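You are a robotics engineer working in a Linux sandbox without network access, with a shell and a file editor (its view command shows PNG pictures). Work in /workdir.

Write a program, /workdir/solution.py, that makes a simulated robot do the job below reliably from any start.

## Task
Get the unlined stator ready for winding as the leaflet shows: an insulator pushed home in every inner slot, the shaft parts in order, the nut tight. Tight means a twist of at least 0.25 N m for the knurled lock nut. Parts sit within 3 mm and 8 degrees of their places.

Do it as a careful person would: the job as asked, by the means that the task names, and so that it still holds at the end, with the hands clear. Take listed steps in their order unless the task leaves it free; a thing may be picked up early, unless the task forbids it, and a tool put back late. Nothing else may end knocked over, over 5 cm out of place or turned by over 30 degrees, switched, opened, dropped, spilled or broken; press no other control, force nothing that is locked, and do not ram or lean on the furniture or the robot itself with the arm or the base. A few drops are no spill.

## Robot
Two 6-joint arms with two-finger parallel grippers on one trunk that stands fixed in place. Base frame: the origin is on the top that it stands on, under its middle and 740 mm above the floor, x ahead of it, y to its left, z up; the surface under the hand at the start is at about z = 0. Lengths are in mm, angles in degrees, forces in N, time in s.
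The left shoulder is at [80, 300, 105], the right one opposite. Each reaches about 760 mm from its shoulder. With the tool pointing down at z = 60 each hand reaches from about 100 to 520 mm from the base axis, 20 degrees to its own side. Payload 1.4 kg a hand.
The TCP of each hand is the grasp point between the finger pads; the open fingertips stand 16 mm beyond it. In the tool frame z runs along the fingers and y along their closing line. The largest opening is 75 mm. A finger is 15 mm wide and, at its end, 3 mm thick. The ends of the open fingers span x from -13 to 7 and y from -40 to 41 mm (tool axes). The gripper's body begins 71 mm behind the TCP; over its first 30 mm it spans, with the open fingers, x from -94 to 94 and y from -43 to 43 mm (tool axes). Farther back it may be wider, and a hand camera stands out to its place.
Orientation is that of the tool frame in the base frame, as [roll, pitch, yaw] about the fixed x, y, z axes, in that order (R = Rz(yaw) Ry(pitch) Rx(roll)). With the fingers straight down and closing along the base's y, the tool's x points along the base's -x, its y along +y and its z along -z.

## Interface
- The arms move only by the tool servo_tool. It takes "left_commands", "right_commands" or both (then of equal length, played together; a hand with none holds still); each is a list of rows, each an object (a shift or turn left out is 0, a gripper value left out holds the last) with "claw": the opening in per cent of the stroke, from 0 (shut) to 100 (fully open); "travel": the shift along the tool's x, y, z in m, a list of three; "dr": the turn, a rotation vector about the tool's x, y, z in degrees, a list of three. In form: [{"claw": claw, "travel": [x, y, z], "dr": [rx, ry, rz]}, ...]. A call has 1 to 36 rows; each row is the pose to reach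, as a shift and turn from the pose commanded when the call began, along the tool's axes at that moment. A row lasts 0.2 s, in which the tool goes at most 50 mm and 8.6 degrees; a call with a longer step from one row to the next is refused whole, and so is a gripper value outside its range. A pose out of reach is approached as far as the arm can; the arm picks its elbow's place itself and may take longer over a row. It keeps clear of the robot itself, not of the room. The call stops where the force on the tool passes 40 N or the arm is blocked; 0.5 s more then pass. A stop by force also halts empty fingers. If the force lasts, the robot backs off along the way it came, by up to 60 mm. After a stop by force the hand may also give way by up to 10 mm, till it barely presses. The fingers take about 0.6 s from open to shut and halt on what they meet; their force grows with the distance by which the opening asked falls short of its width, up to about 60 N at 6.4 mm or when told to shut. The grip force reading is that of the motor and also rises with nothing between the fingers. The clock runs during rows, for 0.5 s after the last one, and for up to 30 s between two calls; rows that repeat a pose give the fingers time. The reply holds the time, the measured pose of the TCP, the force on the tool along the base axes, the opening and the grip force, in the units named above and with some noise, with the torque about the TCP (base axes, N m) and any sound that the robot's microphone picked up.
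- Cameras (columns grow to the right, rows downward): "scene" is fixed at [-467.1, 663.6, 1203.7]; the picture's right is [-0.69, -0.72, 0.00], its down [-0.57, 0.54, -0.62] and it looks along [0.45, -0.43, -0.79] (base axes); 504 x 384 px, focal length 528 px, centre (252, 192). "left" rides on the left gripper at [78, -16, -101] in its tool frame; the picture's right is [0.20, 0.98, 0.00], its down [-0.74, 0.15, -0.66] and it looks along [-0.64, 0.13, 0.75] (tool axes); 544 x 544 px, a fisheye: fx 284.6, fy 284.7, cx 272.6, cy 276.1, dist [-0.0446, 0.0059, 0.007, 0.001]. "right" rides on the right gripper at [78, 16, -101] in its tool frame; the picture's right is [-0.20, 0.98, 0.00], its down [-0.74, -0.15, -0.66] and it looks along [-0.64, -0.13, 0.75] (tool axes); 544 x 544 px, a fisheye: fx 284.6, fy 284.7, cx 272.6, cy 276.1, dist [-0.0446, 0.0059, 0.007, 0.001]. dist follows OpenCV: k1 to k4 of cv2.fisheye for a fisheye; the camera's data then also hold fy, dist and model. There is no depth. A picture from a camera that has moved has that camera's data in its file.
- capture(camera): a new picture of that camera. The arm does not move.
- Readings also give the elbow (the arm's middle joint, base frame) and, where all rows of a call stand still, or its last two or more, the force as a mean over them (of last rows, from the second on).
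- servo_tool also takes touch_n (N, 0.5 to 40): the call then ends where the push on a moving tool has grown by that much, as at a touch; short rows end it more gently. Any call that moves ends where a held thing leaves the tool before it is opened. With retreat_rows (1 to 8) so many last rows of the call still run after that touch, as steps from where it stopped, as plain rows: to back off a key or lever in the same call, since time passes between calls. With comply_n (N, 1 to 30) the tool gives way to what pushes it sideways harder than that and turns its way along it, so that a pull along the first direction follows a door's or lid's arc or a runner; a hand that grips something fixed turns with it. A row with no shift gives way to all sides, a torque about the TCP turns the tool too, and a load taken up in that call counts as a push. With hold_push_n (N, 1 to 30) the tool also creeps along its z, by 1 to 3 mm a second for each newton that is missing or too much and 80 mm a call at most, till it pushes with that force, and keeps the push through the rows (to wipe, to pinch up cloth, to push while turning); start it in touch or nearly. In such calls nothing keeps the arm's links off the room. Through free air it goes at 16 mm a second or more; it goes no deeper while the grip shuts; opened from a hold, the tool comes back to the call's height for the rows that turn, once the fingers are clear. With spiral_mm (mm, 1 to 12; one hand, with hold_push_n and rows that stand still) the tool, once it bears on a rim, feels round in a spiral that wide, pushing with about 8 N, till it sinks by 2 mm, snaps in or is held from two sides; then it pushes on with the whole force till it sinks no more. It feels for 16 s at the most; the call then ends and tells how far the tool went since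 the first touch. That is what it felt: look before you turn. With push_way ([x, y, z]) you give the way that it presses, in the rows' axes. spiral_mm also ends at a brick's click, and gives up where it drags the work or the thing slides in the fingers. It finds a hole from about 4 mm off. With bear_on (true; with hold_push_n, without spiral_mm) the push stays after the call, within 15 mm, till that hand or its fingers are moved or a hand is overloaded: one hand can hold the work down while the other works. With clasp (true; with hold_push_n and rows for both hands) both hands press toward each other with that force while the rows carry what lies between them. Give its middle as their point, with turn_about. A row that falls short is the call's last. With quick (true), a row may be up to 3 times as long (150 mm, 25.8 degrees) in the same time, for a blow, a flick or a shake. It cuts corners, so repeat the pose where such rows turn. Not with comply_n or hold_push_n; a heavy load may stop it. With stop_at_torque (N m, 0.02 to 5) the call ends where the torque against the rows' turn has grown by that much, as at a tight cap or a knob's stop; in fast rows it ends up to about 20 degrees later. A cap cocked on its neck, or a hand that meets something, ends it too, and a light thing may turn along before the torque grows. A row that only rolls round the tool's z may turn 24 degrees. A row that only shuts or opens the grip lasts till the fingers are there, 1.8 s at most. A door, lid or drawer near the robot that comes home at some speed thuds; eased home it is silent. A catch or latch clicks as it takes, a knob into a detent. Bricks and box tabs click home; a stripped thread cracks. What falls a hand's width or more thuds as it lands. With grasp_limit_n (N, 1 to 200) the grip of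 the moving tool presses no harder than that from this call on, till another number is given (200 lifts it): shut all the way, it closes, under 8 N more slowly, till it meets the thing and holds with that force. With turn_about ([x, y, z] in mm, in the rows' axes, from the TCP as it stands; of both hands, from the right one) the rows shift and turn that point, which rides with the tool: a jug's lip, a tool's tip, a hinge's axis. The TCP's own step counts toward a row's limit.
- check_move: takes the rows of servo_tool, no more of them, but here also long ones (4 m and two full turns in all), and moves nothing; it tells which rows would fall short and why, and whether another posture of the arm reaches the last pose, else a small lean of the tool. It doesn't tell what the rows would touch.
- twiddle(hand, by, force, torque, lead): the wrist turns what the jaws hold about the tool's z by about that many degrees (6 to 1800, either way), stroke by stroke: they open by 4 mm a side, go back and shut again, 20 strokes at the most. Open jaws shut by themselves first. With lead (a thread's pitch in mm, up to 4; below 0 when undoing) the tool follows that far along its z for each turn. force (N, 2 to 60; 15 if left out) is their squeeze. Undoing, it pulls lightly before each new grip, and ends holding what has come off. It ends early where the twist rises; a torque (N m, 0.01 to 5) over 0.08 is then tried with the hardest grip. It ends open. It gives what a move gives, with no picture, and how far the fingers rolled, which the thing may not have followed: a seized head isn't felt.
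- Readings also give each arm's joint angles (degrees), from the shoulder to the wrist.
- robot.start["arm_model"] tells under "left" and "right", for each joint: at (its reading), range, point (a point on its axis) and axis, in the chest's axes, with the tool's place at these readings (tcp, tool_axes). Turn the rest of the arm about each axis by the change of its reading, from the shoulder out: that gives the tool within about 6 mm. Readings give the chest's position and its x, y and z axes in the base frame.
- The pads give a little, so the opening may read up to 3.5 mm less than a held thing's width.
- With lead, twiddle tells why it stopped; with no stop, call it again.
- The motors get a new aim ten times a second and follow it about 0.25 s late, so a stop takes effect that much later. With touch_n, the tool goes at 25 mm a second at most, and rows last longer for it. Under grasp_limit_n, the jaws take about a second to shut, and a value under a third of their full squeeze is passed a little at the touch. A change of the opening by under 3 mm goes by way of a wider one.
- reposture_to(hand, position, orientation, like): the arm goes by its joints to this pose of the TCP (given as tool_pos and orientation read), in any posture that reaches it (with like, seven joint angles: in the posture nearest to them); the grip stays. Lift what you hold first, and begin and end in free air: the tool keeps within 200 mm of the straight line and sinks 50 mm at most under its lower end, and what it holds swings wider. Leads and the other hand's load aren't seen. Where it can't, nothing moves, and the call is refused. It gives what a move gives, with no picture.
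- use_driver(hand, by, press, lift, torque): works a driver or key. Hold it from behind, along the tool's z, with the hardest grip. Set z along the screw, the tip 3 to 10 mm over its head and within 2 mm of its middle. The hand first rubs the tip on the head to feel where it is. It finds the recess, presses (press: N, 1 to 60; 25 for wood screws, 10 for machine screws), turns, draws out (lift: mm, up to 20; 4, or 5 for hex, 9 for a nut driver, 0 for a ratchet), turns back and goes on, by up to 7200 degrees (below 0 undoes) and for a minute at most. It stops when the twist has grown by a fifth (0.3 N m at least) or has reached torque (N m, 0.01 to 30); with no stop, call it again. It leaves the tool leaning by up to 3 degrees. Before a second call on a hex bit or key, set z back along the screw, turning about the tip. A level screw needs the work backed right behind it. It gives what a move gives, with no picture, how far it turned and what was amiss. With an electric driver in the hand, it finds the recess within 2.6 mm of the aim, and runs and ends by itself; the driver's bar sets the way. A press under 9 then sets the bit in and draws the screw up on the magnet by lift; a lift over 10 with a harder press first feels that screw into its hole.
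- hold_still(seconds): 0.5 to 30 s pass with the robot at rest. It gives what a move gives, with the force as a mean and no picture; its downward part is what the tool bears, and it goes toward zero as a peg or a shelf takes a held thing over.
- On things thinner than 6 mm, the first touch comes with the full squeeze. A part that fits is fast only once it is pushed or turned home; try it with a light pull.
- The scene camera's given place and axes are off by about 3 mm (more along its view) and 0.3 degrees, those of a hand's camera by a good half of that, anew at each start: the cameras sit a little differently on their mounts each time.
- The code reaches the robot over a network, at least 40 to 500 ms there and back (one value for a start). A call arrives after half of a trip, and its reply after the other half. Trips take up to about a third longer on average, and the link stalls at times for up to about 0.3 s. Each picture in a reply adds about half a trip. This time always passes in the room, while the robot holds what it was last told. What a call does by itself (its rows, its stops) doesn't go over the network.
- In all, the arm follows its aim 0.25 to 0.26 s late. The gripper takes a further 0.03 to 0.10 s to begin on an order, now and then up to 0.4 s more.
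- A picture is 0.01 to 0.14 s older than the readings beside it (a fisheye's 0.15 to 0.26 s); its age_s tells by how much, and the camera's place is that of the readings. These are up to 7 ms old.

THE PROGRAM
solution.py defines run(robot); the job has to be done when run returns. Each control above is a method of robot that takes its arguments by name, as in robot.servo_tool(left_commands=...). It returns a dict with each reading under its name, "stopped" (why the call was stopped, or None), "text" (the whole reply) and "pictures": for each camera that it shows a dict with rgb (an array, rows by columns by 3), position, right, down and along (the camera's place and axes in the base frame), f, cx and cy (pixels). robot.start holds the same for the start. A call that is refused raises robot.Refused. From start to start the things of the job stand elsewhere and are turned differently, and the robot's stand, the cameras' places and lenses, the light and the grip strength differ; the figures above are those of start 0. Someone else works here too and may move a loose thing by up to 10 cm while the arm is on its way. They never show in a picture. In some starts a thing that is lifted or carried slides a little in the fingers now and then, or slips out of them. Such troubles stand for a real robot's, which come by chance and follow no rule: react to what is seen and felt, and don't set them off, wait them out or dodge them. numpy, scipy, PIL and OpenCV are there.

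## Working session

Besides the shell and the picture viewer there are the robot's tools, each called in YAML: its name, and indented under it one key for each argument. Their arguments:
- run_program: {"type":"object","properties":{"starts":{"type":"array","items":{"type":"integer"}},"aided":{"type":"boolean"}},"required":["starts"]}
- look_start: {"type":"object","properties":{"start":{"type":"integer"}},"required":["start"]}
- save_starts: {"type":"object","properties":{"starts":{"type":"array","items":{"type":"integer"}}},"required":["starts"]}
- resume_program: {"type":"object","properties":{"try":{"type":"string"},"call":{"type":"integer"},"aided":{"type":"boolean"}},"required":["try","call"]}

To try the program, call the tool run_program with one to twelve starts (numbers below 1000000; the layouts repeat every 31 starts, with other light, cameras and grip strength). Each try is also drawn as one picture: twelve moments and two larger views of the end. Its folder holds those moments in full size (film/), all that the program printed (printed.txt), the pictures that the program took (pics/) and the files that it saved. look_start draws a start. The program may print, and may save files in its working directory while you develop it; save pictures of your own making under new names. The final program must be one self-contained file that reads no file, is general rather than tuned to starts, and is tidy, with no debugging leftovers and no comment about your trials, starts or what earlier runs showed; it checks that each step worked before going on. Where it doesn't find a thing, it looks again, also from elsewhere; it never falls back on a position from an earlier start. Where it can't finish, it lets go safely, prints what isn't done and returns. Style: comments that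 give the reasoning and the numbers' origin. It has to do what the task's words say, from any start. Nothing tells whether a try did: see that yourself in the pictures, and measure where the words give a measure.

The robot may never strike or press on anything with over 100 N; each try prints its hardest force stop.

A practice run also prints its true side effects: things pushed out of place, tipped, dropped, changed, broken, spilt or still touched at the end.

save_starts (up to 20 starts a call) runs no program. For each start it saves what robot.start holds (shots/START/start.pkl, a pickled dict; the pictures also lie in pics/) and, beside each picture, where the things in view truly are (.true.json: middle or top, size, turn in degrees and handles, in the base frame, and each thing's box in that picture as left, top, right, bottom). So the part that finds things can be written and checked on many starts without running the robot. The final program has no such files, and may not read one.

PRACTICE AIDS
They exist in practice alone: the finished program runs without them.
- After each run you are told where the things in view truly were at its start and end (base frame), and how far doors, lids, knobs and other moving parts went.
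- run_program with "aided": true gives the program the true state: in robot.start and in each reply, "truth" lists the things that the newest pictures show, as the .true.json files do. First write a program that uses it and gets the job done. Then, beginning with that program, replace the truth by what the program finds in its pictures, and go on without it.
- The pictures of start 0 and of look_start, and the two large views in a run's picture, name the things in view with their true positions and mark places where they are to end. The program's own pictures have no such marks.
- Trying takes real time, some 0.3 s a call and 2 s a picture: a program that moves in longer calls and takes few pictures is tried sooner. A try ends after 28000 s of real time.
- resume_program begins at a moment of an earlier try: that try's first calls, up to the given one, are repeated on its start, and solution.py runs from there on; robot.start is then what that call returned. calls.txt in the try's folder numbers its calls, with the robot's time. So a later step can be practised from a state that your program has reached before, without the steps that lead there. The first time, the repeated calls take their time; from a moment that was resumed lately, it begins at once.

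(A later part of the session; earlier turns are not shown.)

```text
truly, at the start (base frame, mm): slot insulator middle [366.0, 726.0, 16.0], turned -7.0 degrees; slot insulator middle [376.0, 685.0, 16.0], turned -154.0 degrees; slot insulator middle [173.0, 646.0, 16.0], turned -99.0 degrees; slot insulator middle [282.0, 654.0, 28.0], turned -13.0 degrees; slot insulator middle [274.0, 621.0, 28.0], turned -13.0 degrees; slot insulator middle [137.0, 503.0, 16.0], turned 0.0 degrees; slot insulator middle [165.0, 426.0, 16.0], turned -20.0 degrees; slot insulator middle [406.0, 390.0, 16.0], turned 126.0 degrees; slot insulator middle [353.0, 195.0, 26.0], turned -1.0 degrees; slot insulator middle [240.0, 212.0, 28.0], turned -136.0 degrees; slot insulator middle [231.0, 158.0, 28.0], turned 0.0 degrees; slot insulator middle [231.0, 124.0, 28.0], turned 0.0 degrees; slot insulator middle [275.0, 80.0, 16.0], turned 17.0 degrees; slot insulator middle [300.0, -13.0, 16.0], turned 145.0 degrees; red hub guard middle [66.0, 645.0, 6.0], turned 178.0 degrees; brass shaft spacer middle [29.0, 450.0, 17.0], turned 64.0 degrees
truly, at the end (base frame, mm): slot insulator middle [247.0, 364.0, 73.0], turned -143.0 degrees; slot insulator middle [240.0, 383.0, 73.0], turned -170.0 degrees; slot insulator middle [241.0, 403.0, 73.0], turned 164.0 degrees; slot insulator middle [330.0, 398.0, 73.0], turned 10.0 degrees; slot insulator middle [329.0, 378.0, 73.0], turned -16.0 degrees; slot insulator middle [303.0, 348.0, 73.0], turned -67.0 degrees; slot insulator middle [307.0, 431.0, 73.0], turned 61.0 degrees; slot insulator middle [251.0, 421.0, 73.0], turned 137.0 degrees; slot insulator middle [288.0, 436.0, 73.0], turned 87.0 degrees; slot insulator middle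 [267.0, 433.0, 73.0], turned 113.0 degrees; slot insulator middle [319.0, 360.0, 73.0], turned -40.0 degrees; slot insulator middle [323.0, 417.0, 73.0], turned 35.0 degrees; slot insulator middle [282.0, 345.0, 73.0], turned -93.0 degrees; slot insulator middle [263.0, 351.0, 73.0], turned -120.0 degrees; red hub guard middle [285.0, 390.0, 84.0], turned -160.0 degrees; brass shaft spacer middle [285.0, 390.0, 107.0], turned -55.0 degrees
 -1.3] 35.5
    649 wind 18 False 0.03 0.08 [-0.6  1.6 -1.9] 35.1
    650 wind 23 False 0.1 0.08 [-0.6  1.7 -2.4] 35.2
    655 wind 9 False 0.09 0.08 [-1.1  0.6 -1.9] 34.2
    656 wind 18 False 0.13 0.09 [-1.3  2.  -1.9] 34.2
    657 wind 23 False 0.06 0.09 [-1.1  2.3 -2.3] 34.2
    661 wind 9 False 0.11 0.09 [-2.  -0.2 -1.5] 34.6
    662 wind 18 False 0.09 0.09 [-2.4  2.  -1.6] 34.8
    663 wind 23 False 0.11 0.09 [-2.   3.1 -1.9] 34.8
    667 wind 9 False 0.13 0.09 [-2.2 -0.2 -0.5] 35.4
    668 wind 18 False 0.09 0.09 [-2.5  2.3 -0.9] 35.4
    669 wind 23 False 0.05 0.09 [-1.9  3.3 -1.3] 35.4
    673 wind 9 False 0.1 0.09 [-1.6  0.5 -1.1] 35.4
    674 wind 18 False 0.11 0.09 [-1.4  1.8 -1.4] 35.4
    675 wind 23 False 0.03 0.09 [-1.1  2.5 -1.4] 35.5
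    679 wind 9 False 0.14 0.09 [-1.4  0.3 -0.9] 35.8
    680 wind 18 False 0.08 0.09 [-1.3  1.2 -1. ] 35.3
    681 wind 23 False 0.05 0.09 [-1.3  2.7 -1.4] 35.3
    685 wind 9 False 0.06 0.09 [-2.1  0.1 -0.3] 34.4
    686 wind 18 False 0.09 0.09 [-1.7  2.  -0.7] 34.3
    687 wind 23 False 0.1 0.09 [-1.5  2.6 -1.1] 33.9
    691 wind 9 False 0.09 0.09 [-0.9  0.7 -0.9] 34.7
    692 wind 18 False 0.05 0.09 [-1.   1.8 -1.4] 34.7
    693 wind 23 False 0.06 0.09 [-1.   2.2 -1.5] 34.4
    698 wind 9 False 0.13 0.09 [-1.3  0.5 -0.9] 35.4
    699 wind 18 False 0.12 0.09 [-1.7  1.9 -1.2] 35.3
    700 wind 23 False 0.06 0.09 [-1.3  2.7 -1.5] 35.3
    704 wind 9 False 0.09 0.09 [-2.   0.2 -0.5] 35.7
    705 wind 18 False 0.04 0.09 [-2.   2.  -0.9] 35.7
    706 wind 23 False 0.04 0.09 [-1.3  2.4 -1.3] 35.7
    711 wind 9 False 0.08 0.09 [-1.1  0.5 -0.2] 35.5
    712 wind 18 False 0.04 0.09 [-1.1  1.5 -0.8] 35.5
    713 wind 23 False 0.06 0.09 [-0.8  1.8 -1. ] 35.3
    718 wind 9 False 0.08 0.09 [-2.  -0.2 -0.4] 34.2
    719 wind 18 False 0.05 0.09 [-2.3  2.1 -0.5] 34.2
    720 wind 23 False 0.06 0.08 [-1.7  3.2 -1.2] 34.2
    724 wind 9 False 0.11 0.08 [-1.3  0.7 -0.3] 34.7
    725 wind 18 False 0.11 0.08 [-1.5  1.7 -1. ] 34.6
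    726 wind 23 False 0.06 0.09 [-1.3  2.6 -1.3] 34.5
    730 wind 9 False 0.08 0.08 [-1.5  0.4  0.2] 35.6
    731 wind 18 False 0.05 0.08 [-1.5  2.  -0.4] 35.3
    732 wind 23 False 0.18 0.08 [-1.3  2.4 -0.8] 35.6
    736 wind 9 False 0.25 0.08 [-4.6 -1.8 -0.4] 35.2
    740 wind 1 True 0.43 0.08 [ 0.  -0.1 -0.3] 33.5
    741 wind 2 True 0.59 0.08 [ 0.1 -0.2 -0.3] 33.5
    753 inspect 3 [[ 0.1  0.2 -3.2]
 [-0.1  0.5 -3.2]
 [-0.1  0.5 -3.3]]
    753 nut height 0.78 -1.75
END [] 1205.7 cpu 67 11:30:00

start 71: the program ran to its end; ended at 2169 s after 1086 calls; force stops 0; side effects: none; picture: runs/030_start71/film.png
truly, at the start (base frame, mm): slot insulator middle [262.0, 542.0, 16.0], turned 79.0 degrees; slot insulator middle [186.0, 480.0, 16.0], turned -92.0 degrees; slot insulator middle [240.0, 443.0, 28.0], turned 3.0 degrees; slot insulator middle [186.0, 410.0, 16.0], turned -98.0 degrees; slot insulator middle [335.0, 435.0, 6.0], turned -41.0 degrees; slot insulator middle [292.0, 310.0, 6.0], turned -23.0 degrees; slot insulator middle [161.0, 263.0, 16.0], turned 108.0 degrees; slot insulator middle [328.0, 66.0, 16.0], turned -177.0 degrees; slot insulator middle [171.0, -23.0, 28.0], turned -31.0 degrees; slot insulator middle [153.0, -52.0, 28.0], turned -31.0 degrees; slot insulator middle [136.0, -81.0, 28.0], turned -31.0 degrees; slot insulator middle [295.0, -166.0, 11.0], turned 20.0 degrees; slot insulator middle [371.0, -177.0, 16.0], turned 115.0 degrees; red hub guard middle [325.0, 357.0, 6.0], turned -106.0 degrees; brass shaft spacer middle [143.0, 516.0, 17.0], turned 172.0 degrees; green index plate middle [312.0, -35.0, 5.0], turned -84.0 degrees
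truly, at the end (base frame, mm): slot insulator middle [319.0, 160.0, 73.0], turned -42.0 degrees; slot insulator middle [307.0, 231.0, 73.0], turned 61.0 degrees; slot insulator middle [282.0, 145.0, 73.0], turned -93.0 degrees; slot insulator middle [241.0, 203.0, 73.0], turned 164.0 degrees; slot insulator middle [251.0, 221.0, 73.0], turned 139.0 degrees; slot insulator middle [240.0, 183.0, 73.0], turned -168.0 degrees; slot insulator middle [287.0, 236.0, 73.0], turned 86.0 degrees; slot insulator middle [263.0, 150.0, 73.0], turned -119.0 degrees; slot insulator middle [303.0, 148.0, 73.0], turned -68.0 degrees; slot insulator middle [329.0, 178.0, 73.0], turned -14.0 degrees; slot insulator middle [268.0, 233.0, 73.0], turned 113.0 degrees; slot insulator middle [248.0, 164.0, 73.0], turned -145.0 degrees; red hub guard middle [285.0, 190.0, 84.0], turned -108.0 degrees; brass shaft spacer middle [285.0, 190.0, 107.0], turned 146.0 degrees; green index plate middle [285.0, 190.0, 129.0], turned -132.0 degrees; black shaft collar middle [285.0, 190.0, 144.0], turned 172.0 degrees
0.1 0.09 [-0.1  2.6 -2.3] 34.5
    985 wind 22 False 0.09 0.1 [ 0.8  2.4 -2.8] 34.1
    989 wind 9 False 0.12 0.09 [-0.1  0.7 -3.1] 35.3
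    990 wind 18 False 0.08 0.1 [ 0.6  1.4 -2.9] 35.3
    991 wind 22 False 0.09 0.09 [ 0.6  1.5 -3.3] 35.3
    995 wind 9 False 0.09 0.09 [-1.3  1.2 -2.4] 35.8
    996 wind 18 False 0.11 0.09 [-0.3  2.3 -2.4] 35.8
    997 wind 22 False 0.09 0.09 [ 0.4  2.3 -2.5] 35.8
    1002 wind 9 False 0.07 0.09 [-0.7  1.1 -2.1] 34.5
    1003 wind 18 False 0.08 0.09 [ 0.1  1.6 -2.2] 34.5
    1004 wind 22 False 0.1 0.09 [ 0.7  1.6 -2.3] 34.4
    1008 wind 9 False 0.07 0.09 [-0.1  0.8 -2.7] 35.8
    1009 wind 18 False 0.04 0.09 [ 0.4  1.1 -2.7] 35.8
    1010 wind 22 False 0.07 0.09 [ 0.6  1.2 -3.1] 35.8
    1015 wind 9 False 0.08 0.09 [-0.3  0.8 -3.9] 35.5
    1016 wind 18 False 0.08 0.09 [ 0.3  1.5 -3.8] 35.4
    1017 wind 22 False 0.05 0.09 [ 0.5  1.7 -4.1] 35.4
    1021 wind 9 False 0.14 0.09 [-0.6  0.9 -2.8] 34.7
    1022 wind 18 False 0.07 0.09 [ 0.3  1.7 -2.7] 34.4
    1023 wind 22 False 0.09 0.09 [ 0.5  1.7 -3. ] 34.4
    1027 wind 9 False 0.07 0.09 [-1.   1.2 -3.4] 35.4
    1028 wind 18 False 0.03 0.09 [-0.1  1.4 -3.3] 35.4
    1029 wind 22 False 0.02 0.09 [ 0.7  2.3 -3.6] 35.4
    1033 wind 9 False 0.14 0.08 [-1.7  1.2 -3.1] 34.5
    1034 wind 18 False 0.08 0.09 [-0.2  2.8 -3.1] 34.2
    1035 wind 22 False 0.06 0.08 [ 0.5  2.8 -3.3] 33.9
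    1039 wind 9 False 0.11 0.08 [-0.9  1.1 -3.8] 35.3
    1040 wind 18 False 0.09 0.08 [ 0.4  2.  -3.8] 35.3
    1041 wind 22 False 0.05 0.09 [ 0.7  2.1 -4.2] 35.3
    1045 wind 9 False 0.04 0.08 [-0.2  0.9 -1.8] 35.2
    1046 wind 18 False 0.02 0.08 [ 0.3  1.4 -2.3] 35.3
    1047 wind 22 False 0.03 0.08 [ 0.6  1.3 -2.8] 35.2
    1051 wind 9 False 0.14 0.08 [-0.7  1.1 -2.6] 34.4
    1052 wind 18 False 0.09 0.08 [-0.   1.5 -2.7] 34.5
    1053 wind 22 False 0.08 0.08 [ 0.6  1.9 -2.8] 34.5
    1058 wind 9 False 0.11 0.08 [-1.3  1.3 -3.4] 35.7
    1059 wind 18 False 0.09 0.08 [-0.2  2.5 -3.7] 35.7
    1060 wind 22 False 0.05 0.08 [ 0.5  2.6 -3.8] 35.7
    1064 wind 9 False 0.09 0.08 [-0.8  1.1 -3.5] 35.2
    1065 wind 18 False 0.22 0.08 [-0.4  2.6 -4.1] 34.1
    1069 wind 1 True 0.25 0.09 [-0.5  0.4 -3.7] 33.6
    1070 wind 2 True 0.28 0.09 [-0.2  0.6 -3.9] 33.6
    1071 wind 3 True 0.38 0.09 [-0.2  1.1 -3.7] 33.6
    1072 wind 4 True 0.54 0.09 [-0.3  1.2 -3.8] 33.6
    1084 inspect 3 [[ 0.5  1.1 -5. ]
 [ 0.4  0.8 -4.9]
 [ 0.   1.5 -4.8]]
    1084 nut height 0.72 -1.5
END [] 2168.6 cpu 130 12:09:39

start 72: the program ran to its end; ended at 1567 s after 942 calls; force stops 0; side effects: none; picture: runs/030_start72/film.png
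truly, at the start (base frame, mm): slot insulator middle [268.0, 407.0, 16.0], turned -155.0 degrees; slot insulator middle [339.0, 300.0, 16.0], turned -177.0 degrees; slot insulator middle [301.0, 277.0, 16.0], turned -170.0 degrees; slot insulator middle [355.0, 219.0, 16.0], turned -154.0 degrees; slot insulator middle [398.0, 185.0, 16.0], turned 20.0 degrees; slot insulator middle [344.0, 118.0, 28.0], turned -160.0 degrees; slot insulator middle [183.0, -73.0, 16.0], turned 37.0 degrees; slot insulator middle [292.0, -109.0, 6.0], turned 153.0 degrees; slot insulator middle [231.0, -174.0, 28.0], turned 0.0 degrees; slot insulator middle [293.0, -215.0, 6.0], turned -99.0 degrees; slot insulator middle [231.0, -242.0, 28.0], turned 0.0 degrees; slot insulator middle [363.0, -249.0, 16.0], turned 152.0 degrees; slot insulator middle [339.0, -284.0, 26.0], turned -154.0 degrees; slot insulator middle [229.0, -436.0, 16.0], turned 35.0 degrees; red hub guard middle [357.0, 121.0, 6.0], turned -90.0 degrees; brass shaft spacer middle [410.0, -69.0, 17.0], turned -131.0 degrees
truly, at the end (base frame, mm): slot insulator middle [267.0, 33.0, 73.0], turned 113.0 degrees; slot insulator middle [241.0, 3.0, 73.0], turned 166.0 degrees; slot insulator middle [287.0, 36.0, 73.0], turned 87.0 degrees; slot insulator middle [322.0, 17.0, 73.0], turned 36.0 degrees; slot insulator middle [282.0, -55.0, 73.0], turned -93.0 degrees; slot insulator middle [251.0, 21.0, 73.0], turned 138.0 degrees; slot insulator middle [247.0, -36.0, 73.0], turned -144.0 degrees; slot insulator middle [319.0, -40.0, 73.0], turned -42.0 degrees; slot insulator middle [330.0, -2.0, 73.0], turned 9.0 degrees; slot insulator middle [307.0, 31.0, 73.0], turned 60.0 degrees; slot insulator middle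 [329.0, -22.0, 73.0], turned -16.0 degrees; slot insulator middle [240.0, -17.0, 73.0], turned -171.0 degrees; slot insulator middle [263.0, -50.0, 73.0], turned -119.0 degrees; slot insulator middle [303.0, -52.0, 73.0], turned -68.0 degrees; red hub guard middle [285.0, -9.0, 84.0], turned 1.0 degrees; brass shaft spacer middle [285.0, -9.0, 107.0], turned -90.0 degrees
0.5  2.8] 35.2
    839 wind 9 False 0.05 0.09 [-0.6 -0.6  0.6] 35.4
    840 wind 18 False 0.08 0.08 [-1.   0.2  0.7] 35.4
    841 wind 21 False 0.08 0.08 [-1.1  0.7  0.5] 35.3
    845 wind 9 False 0.08 0.08 [-0.3 -0.1  0.4] 35.2
    846 wind 18 False 0.09 0.08 [-0.5  0.3  0.4] 34.9
    847 wind 21 False 0.12 0.08 [-0.4  0.4  0.1] 34.9
    852 wind 9 False 0.12 0.08 [-0.6 -0.6  2.8] 35.6
    853 wind 18 False 0.08 0.08 [-1.2  0.1  2.9] 35.6
    854 wind 21 False 0.05 0.08 [-1.2  0.7  2.7] 35.6
    859 wind 9 False 0.15 0.08 [-1.  -0.8  3.2] 33.8
    860 wind 18 False 0.12 0.08 [-0.8  0.   3.3] 33.8
    861 wind 21 False 0.08 0.08 [-1.2  0.6  3.1] 33.8
    865 wind 9 False 0.09 0.08 [-0.5 -0.4  1.3] 35.6
    866 wind 18 False 0.04 0.08 [-0.9  0.1  1.5] 35.6
    867 wind 21 False 0.07 0.08 [-0.8  0.4  1.5] 35.6
    871 wind 9 False 0.09 0.08 [-0.8 -0.8  2.3] 34.0
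    872 wind 18 False 0.07 0.08 [-0.8  0.1  2.3] 34.0
    873 wind 21 False 0.07 0.08 [-1.1  0.5  2.3] 34.0
    877 wind 9 False 0.11 0.08 [-0.8 -1.   2.6] 36.0
    878 wind 18 False 0.12 0.08 [-1.5  0.2  2.8] 36.0
    879 wind 21 False 0.08 0.08 [-1.4  0.5  2.5] 36.0
    883 wind 9 False 0.13 0.08 [-0.6 -0.8  2.5] 33.9
    884 wind 18 False 0.15 0.08 [-1.   0.   2.4] 33.9
    885 wind 21 False 0.07 0.08 [-0.9  0.7  2.2] 33.9
    889 wind 9 False 0.07 0.08 [-0.5 -1.   0.8] 35.7
    890 wind 18 False 0.14 0.08 [-0.8  0.2  1. ] 35.7
    891 wind 21 False 0.06 0.08 [-1.   0.6  1.1] 35.7
    895 wind 9 False 0.1 0.08 [-0.6 -1.   1.4] 34.2
    896 wind 18 False 0.05 0.08 [-1.1  0.   1.3] 34.3
    897 wind 21 False 0.11 0.08 [-1.   0.8  1.2] 34.3
    902 wind 9 False 0.09 0.08 [-0.8 -0.6  3.8] 35.5
    903 wind 18 False 0.08 0.08 [-0.9  0.1  3.8] 35.5
    904 wind 21 False 0.09 0.08 [-0.9  0.4  3.4] 35.5
    909 wind 9 False 0.08 0.08 [-0.8 -1.   3.3] 33.9
    910 wind 18 False 0.06 0.08 [-1.3 -0.3  3.4] 33.9
    911 wind 21 False 0.08 0.08 [-1.5  0.5  3.2] 33.9
    915 wind 9 False 0.09 0.08 [-0.2 -0.5  2.8] 35.5
    916 wind 18 False 0.07 0.08 [-0.5  0.4  2.7] 35.5
    917 wind 21 False 0.03 0.08 [-1.   0.6  1.8] 34.7
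    921 wind 9 False 0.37 0.08 [ 0.3 -0.7  1.1] 34.2
    925 wind 1 True 0.37 0.08 [ 0.6 -1.4  1.7] 34.2
    926 wind 2 True 0.21 0.08 [ 0.6 -1.1  0.8] 33.5
    927 wind 3 True 0.5 0.08 [ 0.7 -1.1  0.2] 33.5
    928 wind 4 True 0.61 0.08 [ 0.4 -1.7 -0. ] 33.1
    940 inspect 3 [[-1.2 -1.3 -0.7]
 [-0.2 -0.1 -0.1]
 [-0.7 -0.5 -0.1]]
    940 nut height 0.79 -2.25
END [] 1567.0 cpu 99 11:44:01

start 66: the program ran to its end; ended at 1433 s after 835 calls; force stops 0; side effects: none; picture: runs/030_start66/film.png
truly, at the start (base frame, mm): slot insulator middle [97.0, 496.0, 16.0], turned 69.0 degrees; slot insulator middle [290.0, 457.0, 16.0], turned 110.0 degrees; slot insulator middle [316.0, 371.0, 16.0], turned 128.0 degrees; slot insulator middle [269.0, 345.0, 16.0], turned 103.0 degrees; slot insulator middle [160.0, 300.0, 16.0], turned 52.0 degrees; slot insulator middle [309.0, 261.0, 16.0], turned 101.0 degrees; slot insulator middle [358.0, 142.0, 16.0], turned -54.0 degrees; slot insulator middle [205.0, -29.0, 6.0], turned 8.0 degrees; slot insulator middle [334.0, -29.0, 16.0], turned 163.0 degrees; slot insulator middle [151.0, -87.0, 28.0], turned -4.0 degrees; slot insulator middle [148.0, -121.0, 28.0], turned -4.0 degrees; slot insulator middle [309.0, -183.0, 26.0], turned -1.0 degrees; slot insulator middle [164.0, -239.0, 16.0], turned 95.0 degrees; red hub guard middle [364.0, 253.0, 6.0], turned -98.0 degrees; brass shaft spacer middle [280.0, 514.0, 17.0], turned 119.0 degrees; green index plate middle [299.0, -164.0, 5.0], turned -8.0 degrees
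truly, at the end (base frame, mm): slot insulator middle [279.0, 128.0, 73.0], turned -16.0 degrees; slot insulator middle [280.0, 148.0, 73.0], turned 10.0 degrees; slot insulator middle [233.0, 95.0, 73.0], turned -93.0 degrees; slot insulator middle [238.0, 186.0, 73.0], turned 87.0 degrees; slot insulator middle [269.0, 110.0, 73.0], turned -42.0 degrees; slot insulator middle [190.0, 133.0, 73.0], turned -170.0 degrees; slot insulator middle [213.0, 101.0, 73.0], turned -120.0 degrees; slot insulator middle [257.0, 181.0, 73.0], turned 61.0 degrees; slot insulator middle [217.0, 183.0, 73.0], turned 113.0 degrees; slot insulator middle [191.0, 153.0, 73.0], turned 164.0 degrees; slot insulator middle [253.0, 98.0, 73.0], turned -68.0 degrees; slot insulator middle [198.0, 114.0, 73.0], turned -144.0 degrees; slot insulator middle [201.0, 171.0, 73.0], turned 138.0 degrees; red hub guard middle [235.0, 141.0, 84.0], turned -161.0 degrees; brass shaft spacer middle [235.0, 141.0, 107.0], turned 63.0 degrees; green index plate middle [235.0, 141.0, 129.0], turned 22.0 degrees
  -1.4 -2.2] 34.1
    732 wind 24 False 0.09 0.08 [-1.7 -1.  -2.5] 34.3
    736 wind 9 False 0.06 0.08 [ 0.1 -1.4 -1. ] 33.9
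    737 wind 18 False 0.13 0.08 [-1.  -1.8 -1.5] 33.9
    738 wind 24 False 0.07 0.08 [-1.9 -1.7 -1.9] 33.9
    742 wind 9 False 0.1 0.08 [-2.   0.2 -2.3] 34.5
    743 wind 18 False 0.06 0.08 [-1.9  0.8 -2.9] 34.5
    744 wind 24 False 0.07 0.08 [-1.   0.6 -3.3] 34.5
    748 wind 9 False 0.08 0.08 [ 0.1 -1.2 -1.2] 34.0
    749 wind 18 False 0.05 0.08 [-1.  -1.6 -1.8] 34.0
    750 wind 24 False 0.05 0.08 [-1.9 -1.4 -2. ] 34.0
    754 wind 9 False 0.09 0.07 [-0.6 -0.9 -2.6] 34.1
    755 wind 18 False 0.11 0.08 [-1.3 -1.2 -3. ] 34.1
    756 wind 24 False 0.05 0.08 [-1.3 -0.7 -3.6] 34.1
    761 wind 9 False 0.09 0.08 [-0.2 -0.7 -3.2] 34.3
    762 wind 18 False 0.05 0.08 [-0.9 -0.7 -4. ] 34.3
    763 wind 24 False 0.09 0.08 [-1.7 -0.4 -4. ] 34.3
    768 wind 9 False 0.07 0.08 [-1.2 -0.8 -1.8] 34.1
    769 wind 18 False 0.05 0.08 [-1.2 -0.2 -2. ] 34.1
    770 wind 24 False 0.04 0.07 [-1.3 -0.4 -2.5] 34.1
    775 wind 9 False 0.13 0.07 [-0.9 -0.3 -1.4] 33.8
    776 wind 18 False 0.08 0.07 [-1.5 -0.5 -2.1] 33.8
    777 wind 24 False 0.05 0.08 [-1.4 -0.4 -2.3] 33.8
    781 wind 9 False 0.14 0.07 [-1.3 -0.6 -1.8] 33.9
    782 wind 18 False 0.07 0.08 [-1.2 -0.3 -2.1] 33.9
    783 wind 24 False 0.06 0.07 [-0.8 -0.2 -2.5] 33.9
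    788 wind 9 False 0.07 0.07 [-0.1 -0.8 -1.7] 33.8
    789 wind 18 False 0.05 0.07 [-1.1 -1.1 -1.9] 34.1
    790 wind 24 False 0.01 0.07 [-1.7 -1.1 -2.4] 34.1
    794 wind 9 False 0.06 0.07 [-0.7 -0.6 -1.9] 34.2
    795 wind 18 False 0.09 0.07 [-1.2 -0.4 -2.6] 34.2
    796 wind 24 False 0.08 0.07 [-1.3 -0.4 -2.7] 34.2
    800 wind 9 False 0.03 0.07 [-2.  -0.2 -2.5] 34.1
    801 wind 18 False 0.12 0.07 [-1.5  0.7 -2.9] 34.2
    802 wind 24 False 0.11 0.07 [-0.9  0.7 -3.2] 34.0
    806 wind 9 False 0.09 0.07 [-2.9  0.7 -2. ] 34.1
    807 wind 18 False 0.07 0.07 [-1.8  2.  -2.6] 34.1
    808 wind 24 False 0.05 0.07 [-1.   1.  -3.4] 34.1
    812 wind 9 False 0.32 0.07 [-0.6 -0.9 -2.5] 33.8
    816 wind 1 True 0.24 0.07 [-1.4 -0.5 -2.6] 35.0
    817 wind 2 True 0.18 0.07 [-1.1 -0.5 -3.3] 34.2
    818 wind 3 True 0.12 0.07 [-1.3 -0.7 -4.5] 34.1
    819 wind 4 True 0.29 0.07 [-1.4 -0.4 -4.3] 33.9
    820 wind 5 True 0.48 0.07 [-1.6 -0.7 -4.3] 33.9
    821 wind 6 True 0.64 0.07 [-1.9 -1.1 -4.5] 33.9
    833 inspect 3 [[-0.3  0.4 -1.7]
 [-0.2  0.9 -1.5]
 [-0.   1.2 -1.5]]
    833 nut height 0.77 -2.0
END [] 1433.2 cpu 73 11:42:03

start 74: the program ran to its end; ended at 1578 s after 951 calls; force stops 0; side effects: none; picture: runs/030_start74/film.png
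truly, at the start (base frame, mm): slot insulator middle [137.0, 236.0, 16.0], turned 30.0 degrees; slot insulator middle [313.0, 204.0, 16.0], turned -85.0 degrees; slot insulator middle [274.0, 175.0, 16.0], turned 141.0 degrees; slot insulator middle [390.0, 132.0, 16.0], turned 103.0 degrees; slot insulator middle [415.0, 91.0, 16.0], turned 89.0 degrees; slot insulator middle [380.0, 45.0, 16.0], turned -178.0 degrees; slot insulator middle [157.0, -56.0, 16.0], turned -153.0 degrees; slot insulator middle [150.0, -150.0, 16.0], turned 163.0 degrees; slot insulator middle [303.0, -239.0, 6.0], turned 100.0 degrees; slot insulator middle [234.0, -303.0, 28.0], turned 1.0 degrees; slot insulator middle [234.0, -337.0, 28.0], turned 1.0 degrees; slot insulator middle [235.0, -371.0, 28.0], turned 1.0 degrees; slot insulator middle [288.0, -392.0, 16.0], turned 117.0 degrees; slot insulator middle [301.0, -472.0, 16.0], turned 121.0 degrees; red hub guard middle [380.0, -60.0, 6.0], turned 138.0 degrees; brass shaft spacer middle [90.0, 170.0, 17.0], turned 68.0 degrees
truly, at the end (base frame, mm): slot insulator middle [241.0, -98.0, 73.0], turned 165.0 degrees; slot insulator middle [263.0, -150.0, 73.0], turned -118.0 degrees; slot insulator middle [283.0, -155.0, 73.0], turned -92.0 degrees; slot insulator middle [240.0, -118.0, 73.0], turned -169.0 degrees; slot insulator middle [307.0, -69.0, 73.0], turned 62.0 degrees; slot insulator middle [303.0, -152.0, 73.0], turned -67.0 degrees; slot insulator middle [248.0, -137.0, 73.0], turned -144.0 degrees; slot insulator middle [287.0, -64.0, 73.0], turned 88.0 degrees; slot insulator middle [330.0, -101.0, 73.0], turned 11.0 degrees; slot insulator middle [329.0, -122.0, 73.0], turned -15.0 degrees; slot insulator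 middle [267.0, -68.0, 73.0], turned 115.0 degrees; slot insulator middle [288.0, -392.0, 16.0], turned 117.0 degrees; slot insulator middle [250.0, -80.0, 73.0], turned 139.0 degrees; red hub guard middle [380.0, -60.0, 6.0], turned 138.0 degrees; brass shaft spacer middle [90.0, 170.0, 17.0], turned 68.0 degrees; green index plate middle [141.0, -184.0, 5.0], turned -97.0 degrees
ulator [159.5  83.7   5.9] 0.06 0.0 0.88
STEP n=508 t=910 insulator [159.5  83.7   5.9] lying right yaw 74 lean 44 -> ('bench', array([129.8, -96.2,   0. ]), 'up')
    511 match 0.79
    511 close look True [ 0.1 -0.5 -0.  -0.  -0.  -0.4]
    515 settle 1.14 [ 0.1  0.2 -0.1 -0.1  0.  -0. ] [-0.1  0.2 -0.1 -0.2 -0.1 -0.1]
    516 width 22.6 23.19
    524 in hand 0.66 [-0.2  0.4 -0.   1.4 -0.4  0. ]
    526 settle 0.97 [ 0.  -0.6  0.3 -0.4  0.2 -0.3] [-0.1  0.2 -0.1 -0.2 -0.1 -0.1]
    527 put down [ 0.2 -0.2 -1.1 -0.5 -0.2  0. ]
STEP n=530 t=959 insulator [ 132.2 -100.2   16. ] up right yaw 0 lean 0 -> 0
    533 match 0.84
    533 close look True [ 1.3  0.3  0.  -0.  -0.   2. ]
    535 settle 1.12 [ 0.1 -0.1 -0.2  0.3 -0.1  0.1] [-0.1  0.1 -0.1 -0.3 -0.  -0.1]
    536 width 13.8 14.8
    540 lock 14 [-0.1  0.6 -0.1]
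    543 lock 14 [-0.1  0.5  0.2]
    543 in hand 0.68 [ 0.4 -0.3 -0.3  0.  -2.   0. ]
    545 settle 1.63 [ 0.1 -0.2 -0.1  0.1  0.2  0.1] [-0.1  0.1 -0.1 -0.2 -0.  -0.1]
    546 settle 0.7 [-0.1 -0.3  0.3 -0.2 -0.2 -0. ] [-0.  -0.  -0.2 -0.2  0.1 -0.1]
    547 upright [-1.6 -1.4 -5.9 -0.2  0.5  0.2]
    548 down [ 0.1 -0.6 -9.6 -0.   0.   0. ]
    552 pushed [-0.6  0.3 -0.9] 5.97 left -0.88
STEP n=553 t=1004 insulator [470.3 -23.4  11.4] lying right yaw -46 lean 112 -> ('bench', array([ 402.1, -244.2,   10. ]), 'lying')
    556 match 0.42
    556 close look False [0. 0. 0. 0. 0. 0.]
    580 inspect 5 [[ 0.   0.1 -2.2]
 [-0.5  0.4 -2.1]
 [-0.7  0.  -2.1]
 [-0.1  0.1 -2.2]
 [-0.6  1.  -2. ]]
    580 cuffs [[ 7.6  1.6  7.9  7.6  8.   8.9  9.1  9.   8.8  8.7  8.8  8.4  7.5  7.7]
 [-0.5 15.5  1.   0.5  0.  -0.5 -0.5 -0.5 -0.5 -0.5  0.  -0.5 -0.5 -0.5]]
    580 stray? 0.0 [ 284.7 -109.     0. ] 1.0
no insulator is to be seen
    668 MISHAP no insulator is to be seen
    685 inspect 5 [[ 0.3 -0.2 -0.1]
 [-0.1  0.  -0. ]
 [-0.4 -0.2  0. ]
 [ 0.4 -0.2 -0.1]
 [ 0.1  0.2  0.1]]
    685 cuffs [[ 7.8  1.6  7.9  7.6  8.1  8.8  9.1  8.8  8.8  8.7  8.8  8.3  7.4  7.7]
 [-0.5 15.5  0.   1.  -0.5 -0.5 -0.5 -0.5 -0.5 -0.5 -1.  -0.5 -0.5 -0.5]]
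    685 stray? 0.0 [ 284.7 -109.     0. ] 1.0
no insulator is within reach
    861 MISHAP no insulator is within reach
no insulator is within reach
    949 MISHAP no insulator is within reach
END ['line 1 of the slots', 'push the insulators home', 'put on the red hub guard', 'put on the brass spacer', 'put on the green index plate', 'put on the black collar', 'put on the lock nut', 'tighten the nut'] 1578.3 cpu 143 11:19:17
```

```bash
cd /workdir && cp -r src src_bak6 && for s in 64 74; do echo == $s; python3 dev/steps.py "030_start$s" | cut -c1-200; done; echo; grep -n -v "settle" runs/030_start90/printed.txt | tail -42 | cut -c1-170
```

```text
== 64
== 030_start64
120 t113 ins [147,150,16] L y0 l0>8 m78 w-1.0 h62(-0.5,0.2,-0.8|-2) u-4.2 P-2.4
144 t202 ins [234,171,28] L y0 l5>13 m81 w-0.7 h48(0.8,0.4,-0.3|-2) u-4.7 P-2.6
167 t237 ins [314,360,16] L y0 l0>1 m74 w-1.0 h70(0.4,0.3,-0.4|-2) u-4.9 P-2.5
191 t270 ins [228,103,28] L y13 l0>0 m81 w-0.2 h68(-0.1,0.2,-0.7|-2) u-6.3 P-2.9
214 t303 ins [182,-113,16] L y0 l5>9 m67 w-0.9 h43(-2.5,0.2,-0.5|4) u-4.6 P-2.6
239 t344 ins [209,277,16] L y0 l12>2 m86 w-0.5 h72(0.7,0.3,-0.1|-2) u-7.0 P-2.6
263 t383 ins [163,220,16] L y0 l24>7 m83 w-0.6 h61(-1.4,0.5,-0.3|-0) u-7.2 P-2.8
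286 t417 ins [304,-427,16] R y0 l24>11 m84 w-0.8 h65(-0.5,0.2,-0.2|-2) u-7.5 P-1.7
312 t463 ins [361,-224,16] R y0 l12>6 m79 w-0.8 h73(-0.2,-0.0,-0.3|-2) u-6.1 P-1.6
336 t500 ins [282,-179,16] R y0 l8>4 m64 w-0.7 h80(0.4,-0.2,-0.4|-2) u-4.4 P-1.3
362 t544 ins [360,-293,16] R y0 l8>3 m75 w-0.8 h72(0.5,0.2,-0.5|-2) u-3.9 wig10.5 P-0.9
386 t584 ins [335,-140,16] R y13 l12>5 m81 w-0.8 h77(-0.1,-0.5,-0.2|-1) u-5.9 P-1.4
413 t631 ins [271,-270,16] R y180 l0>12 m68 w-0.6 h53(-0.5,0.1,-0.2|2) u-7.3 P-1.3
438 t673 ins [139,310,16] L y31 l18>bench[356, 233] m85 w-4.1 put[2.0, 2.4, -4.8] found !no ins is within reach!
END ['line 1 of the slots', 'push the insulators home', 'put on the red hub guard', 'put on the brass spacer', 'put on the green index plate', 'put on
== 74
== 030_start74
120 t140 ins [136,237,16] L y0 l24>2 !left hand has no clear way!
120 t140 ins [390,133,16] L y-13 l24>7 m87 w-0.5 h67(0.2,-0.4,-0.0|-1) u-6.7 P-3.8
147 t248 ins [415,91,16] L y0 l24>2 m87 w-0.3 h78(0.3,-0.1,-0.0|-1) u-11.0 P-3.1
174 t299 ins [150,-148,16] R y0 l0>3 m87 w-0.8 h82(2.3,-0.5,0.7|-2) u-6.7 P-0.8
199 t347 ins [233,-303,28] R y0 l0>12 m65 w-1.0 h59(0.5,-1.1,0.1|-1) u-6.9 P-0.9
222 t386 ins [235,-372,28] R y0 l0>4 m69 w-0.8 h80(1.0,-0.4,0.1|-2) u-6.7 P-0.6
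244 t423 ins [234,-338,28] R y0 l0>13 m69 w-0.9 h50(0.6,-0.8,-0.2|-2) u-6.4 P-0.7
267 t463 ins [380,46,16] R y-13 l24>11 m88 w-0.7 h68(-0.2,-0.0,-0.2|-2) u-7.5 P-1.1
295 t518 ins [157,-55,16] R y180 l18>8 m84 w-0.5 h69(-0.0,0.2,0.2|-0) u-4.9 P-0.8
321 t560 ins [301,-473,16] R y180 l8>5 m61 w-0.5 h64(-1.1,0.4,0.4|2) u-6.8 P-0.8
345 t604 ins [313,204,16] R y180 l34>9 m82 w-0.7 h72(-0.9,0.3,0.3|2) u-3.6 P-0.8
373 t650 ins [274,175,16] L y-90 l33>10 m86 w-1.4 h65(-0.7,1.1,0.0|2) u-4.6 wig9.0 P-0.9
413 t724 ins [136,237,16] L y13 l33>6 m86 w-0.6 h73(0.1,-0.0,0.0|-0) u-3.0 wig3.0 wig3.0 !ins didn't go into slot 6! h73(-0.3,-0.4,-0.0|0) u-10.0 P-3.3
452 t792 ins [303,-238,6] LY R y-105 l86>bench[130, 74]L m75 w-0.9 h53(-0.8,-0.5,0.1|-3) put[-0.2, 0.8, -0.4]
470 t833 ins [140,89,6] LY L y74 l44>bench[140, 92] m72 w-0.9 h78(-0.2,0.1,0.0|1) put[-0.9, 1.1, -2.6]
492 t878 ins [139,89,16] R y0 l5>0 m9 found
508 t910 ins [160,84,6] LY R y74 l44>bench[130, -96] m79 w-0.6 h66(-0.2,0.4,-0.0|1) put[0.2, -0.2, -1.1]
530 t959 ins [132,-100,16] R y0 l0>0 m84 w-1.0 h68(0.4,-0.3,-0.3|-2) u-5.9 P-0.9
553 t1004 ins [470,-23,11] LY R y-46 l112>bench[402, -244]L m42 INSP !no ins is to be seen! INSP !no ins is within reach!
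END ['line 1 of the slots', 'push the insulators home', 'put on the red hub guard', 'put on the brass spacer', 'put on the green index plate', 'put on

245:    535 close look True [-0.7  0.1  0.   0.   0.   0. ]
246:    536 barred left [ 94.9  -3.2 133.2  63.3  93.2  -1.9] [ 59.4 166.2  33.7]
247:the left arm would come too near the robot itself
248:    536 MISHAP the left arm would come too near the robot itself
249:STEP n=537 t=1040 red hub guard [ 45.8 164.8   6. ] up left yaw 0 lean 33 -> None
250:    540 match 0.99
251:    540 close look True [ 0.9 -0.7  0.   0.   0.   0. ]
252:    541 barred left [132.4   6.9 130.8  71.1 113.1 -31.8] [ 40.9 150.7  53.5]
253:the left arm would come too near the robot itself
254:    541 MISHAP the left arm would come too near the robot itself
255:STEP n=542 t=1050 red hub guard [ 46.7 164.1   6. ] up left yaw 0 lean 4 -> ('bench', array([ 124., -112.,    0.]), 'up')
256:    545 match 1.0
257:    545 close look True [-1.4 -0.6  0.   0.   0.   0. ]
258:    546 barred left [101.  -22.4 144.9  54.1  90.7 -31.6] [ 58.9 162.7  26.2]
259:the left arm would come too near the robot itself
260:    546 MISHAP the left arm would come too near the robot itself
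261:STEP n=547 t=1065 red hub guard [ 45.3 163.5   6. ] up left yaw 0 lean 18 -> ('bench', array([128.,  64.,   0.]), 'up')
262:the left arm stopped: left hand out of reach, approached as far as the arm can
263:    549 MISHAP the left arm stopped: left hand out of reach, approached as far as the arm can
264:STEP n=550 t=1077 red hub guard [ 45.3 163.5   6. ] up left yaw 0 lean 6 -> ('bench', array([128.,  64.,   0.]), 'up')
265:    551 barred left [109.3 -15.5 133.2  68.5  96.4 -35.3] [ 57.3 159.7  67.6]
266:the left arm would come too near the robot itself
267:    551 MISHAP the left arm would come too near the robot itself
268:STEP n=552 t=1085 red hub guard [ 45.3 163.5   6. ] up left yaw 0 lean 18 -> ('bench', array([128.,  64.,   0.]), 'up')
269:the left arm stopped: left hand out of reach, approached as far as the arm can
270:    554 MISHAP the left arm stopped: left hand out of reach, approached as far as the arm can
271:STEP n=555 t=1092 red hub guard [ 45.3 163.5   6. ] up left yaw 0 lean 18 -> ('bench', array([128.,  64.,   0.]), 'up')
272:the left arm stopped: left hand out of reach, approached as far as the arm can
273:    557 MISHAP the left arm stopped: left hand out of reach, approached as far as the arm can
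274:STEP n=558 t=1100 red hub guard [ 45.3 163.5   6. ] up left yaw 0 lean 24 -> None
275:    559 barred left [116.   -2.6 120.   85.2 104.3 -26.7] [ 57.9 158.1 111.9]
276:the left arm would come too near the robot itself
277:    559 MISHAP the left arm would come too near the robot itself
278:STEP n=560 t=1103 red hub guard [ 45.3 163.5   6. ] up left yaw 0 lean 24 -> None
279:    561 barred left [116.   -0.8 126.9  75.3 105.4 -26.7] [ 60.  156.   74.1]
280:the left arm would come too near the robot itself
281:    561 MISHAP the left arm would come too near the robot itself
282:STEP n=562 t=1108 red hub guard [ 45.3 163.5   6. ] up left yaw 0 lean 8 -> ('bench', array([ 124., -112.,    0.]), 'up')
283:    563 barred left [ 97.7 -28.3 138.6  64.3  88.2 -34.8] [ 62.1 166.8  65.2]
284:the left arm would come too near the robot itself
285:    563 MISHAP the left arm would come too near the robot itself
286:CAP ['put on the red hub guard', 'put on the brass spacer', 'put on the green index plate', 'put on the black collar', 'put on the lock nut', 'tighten the nut'] 1107.
```

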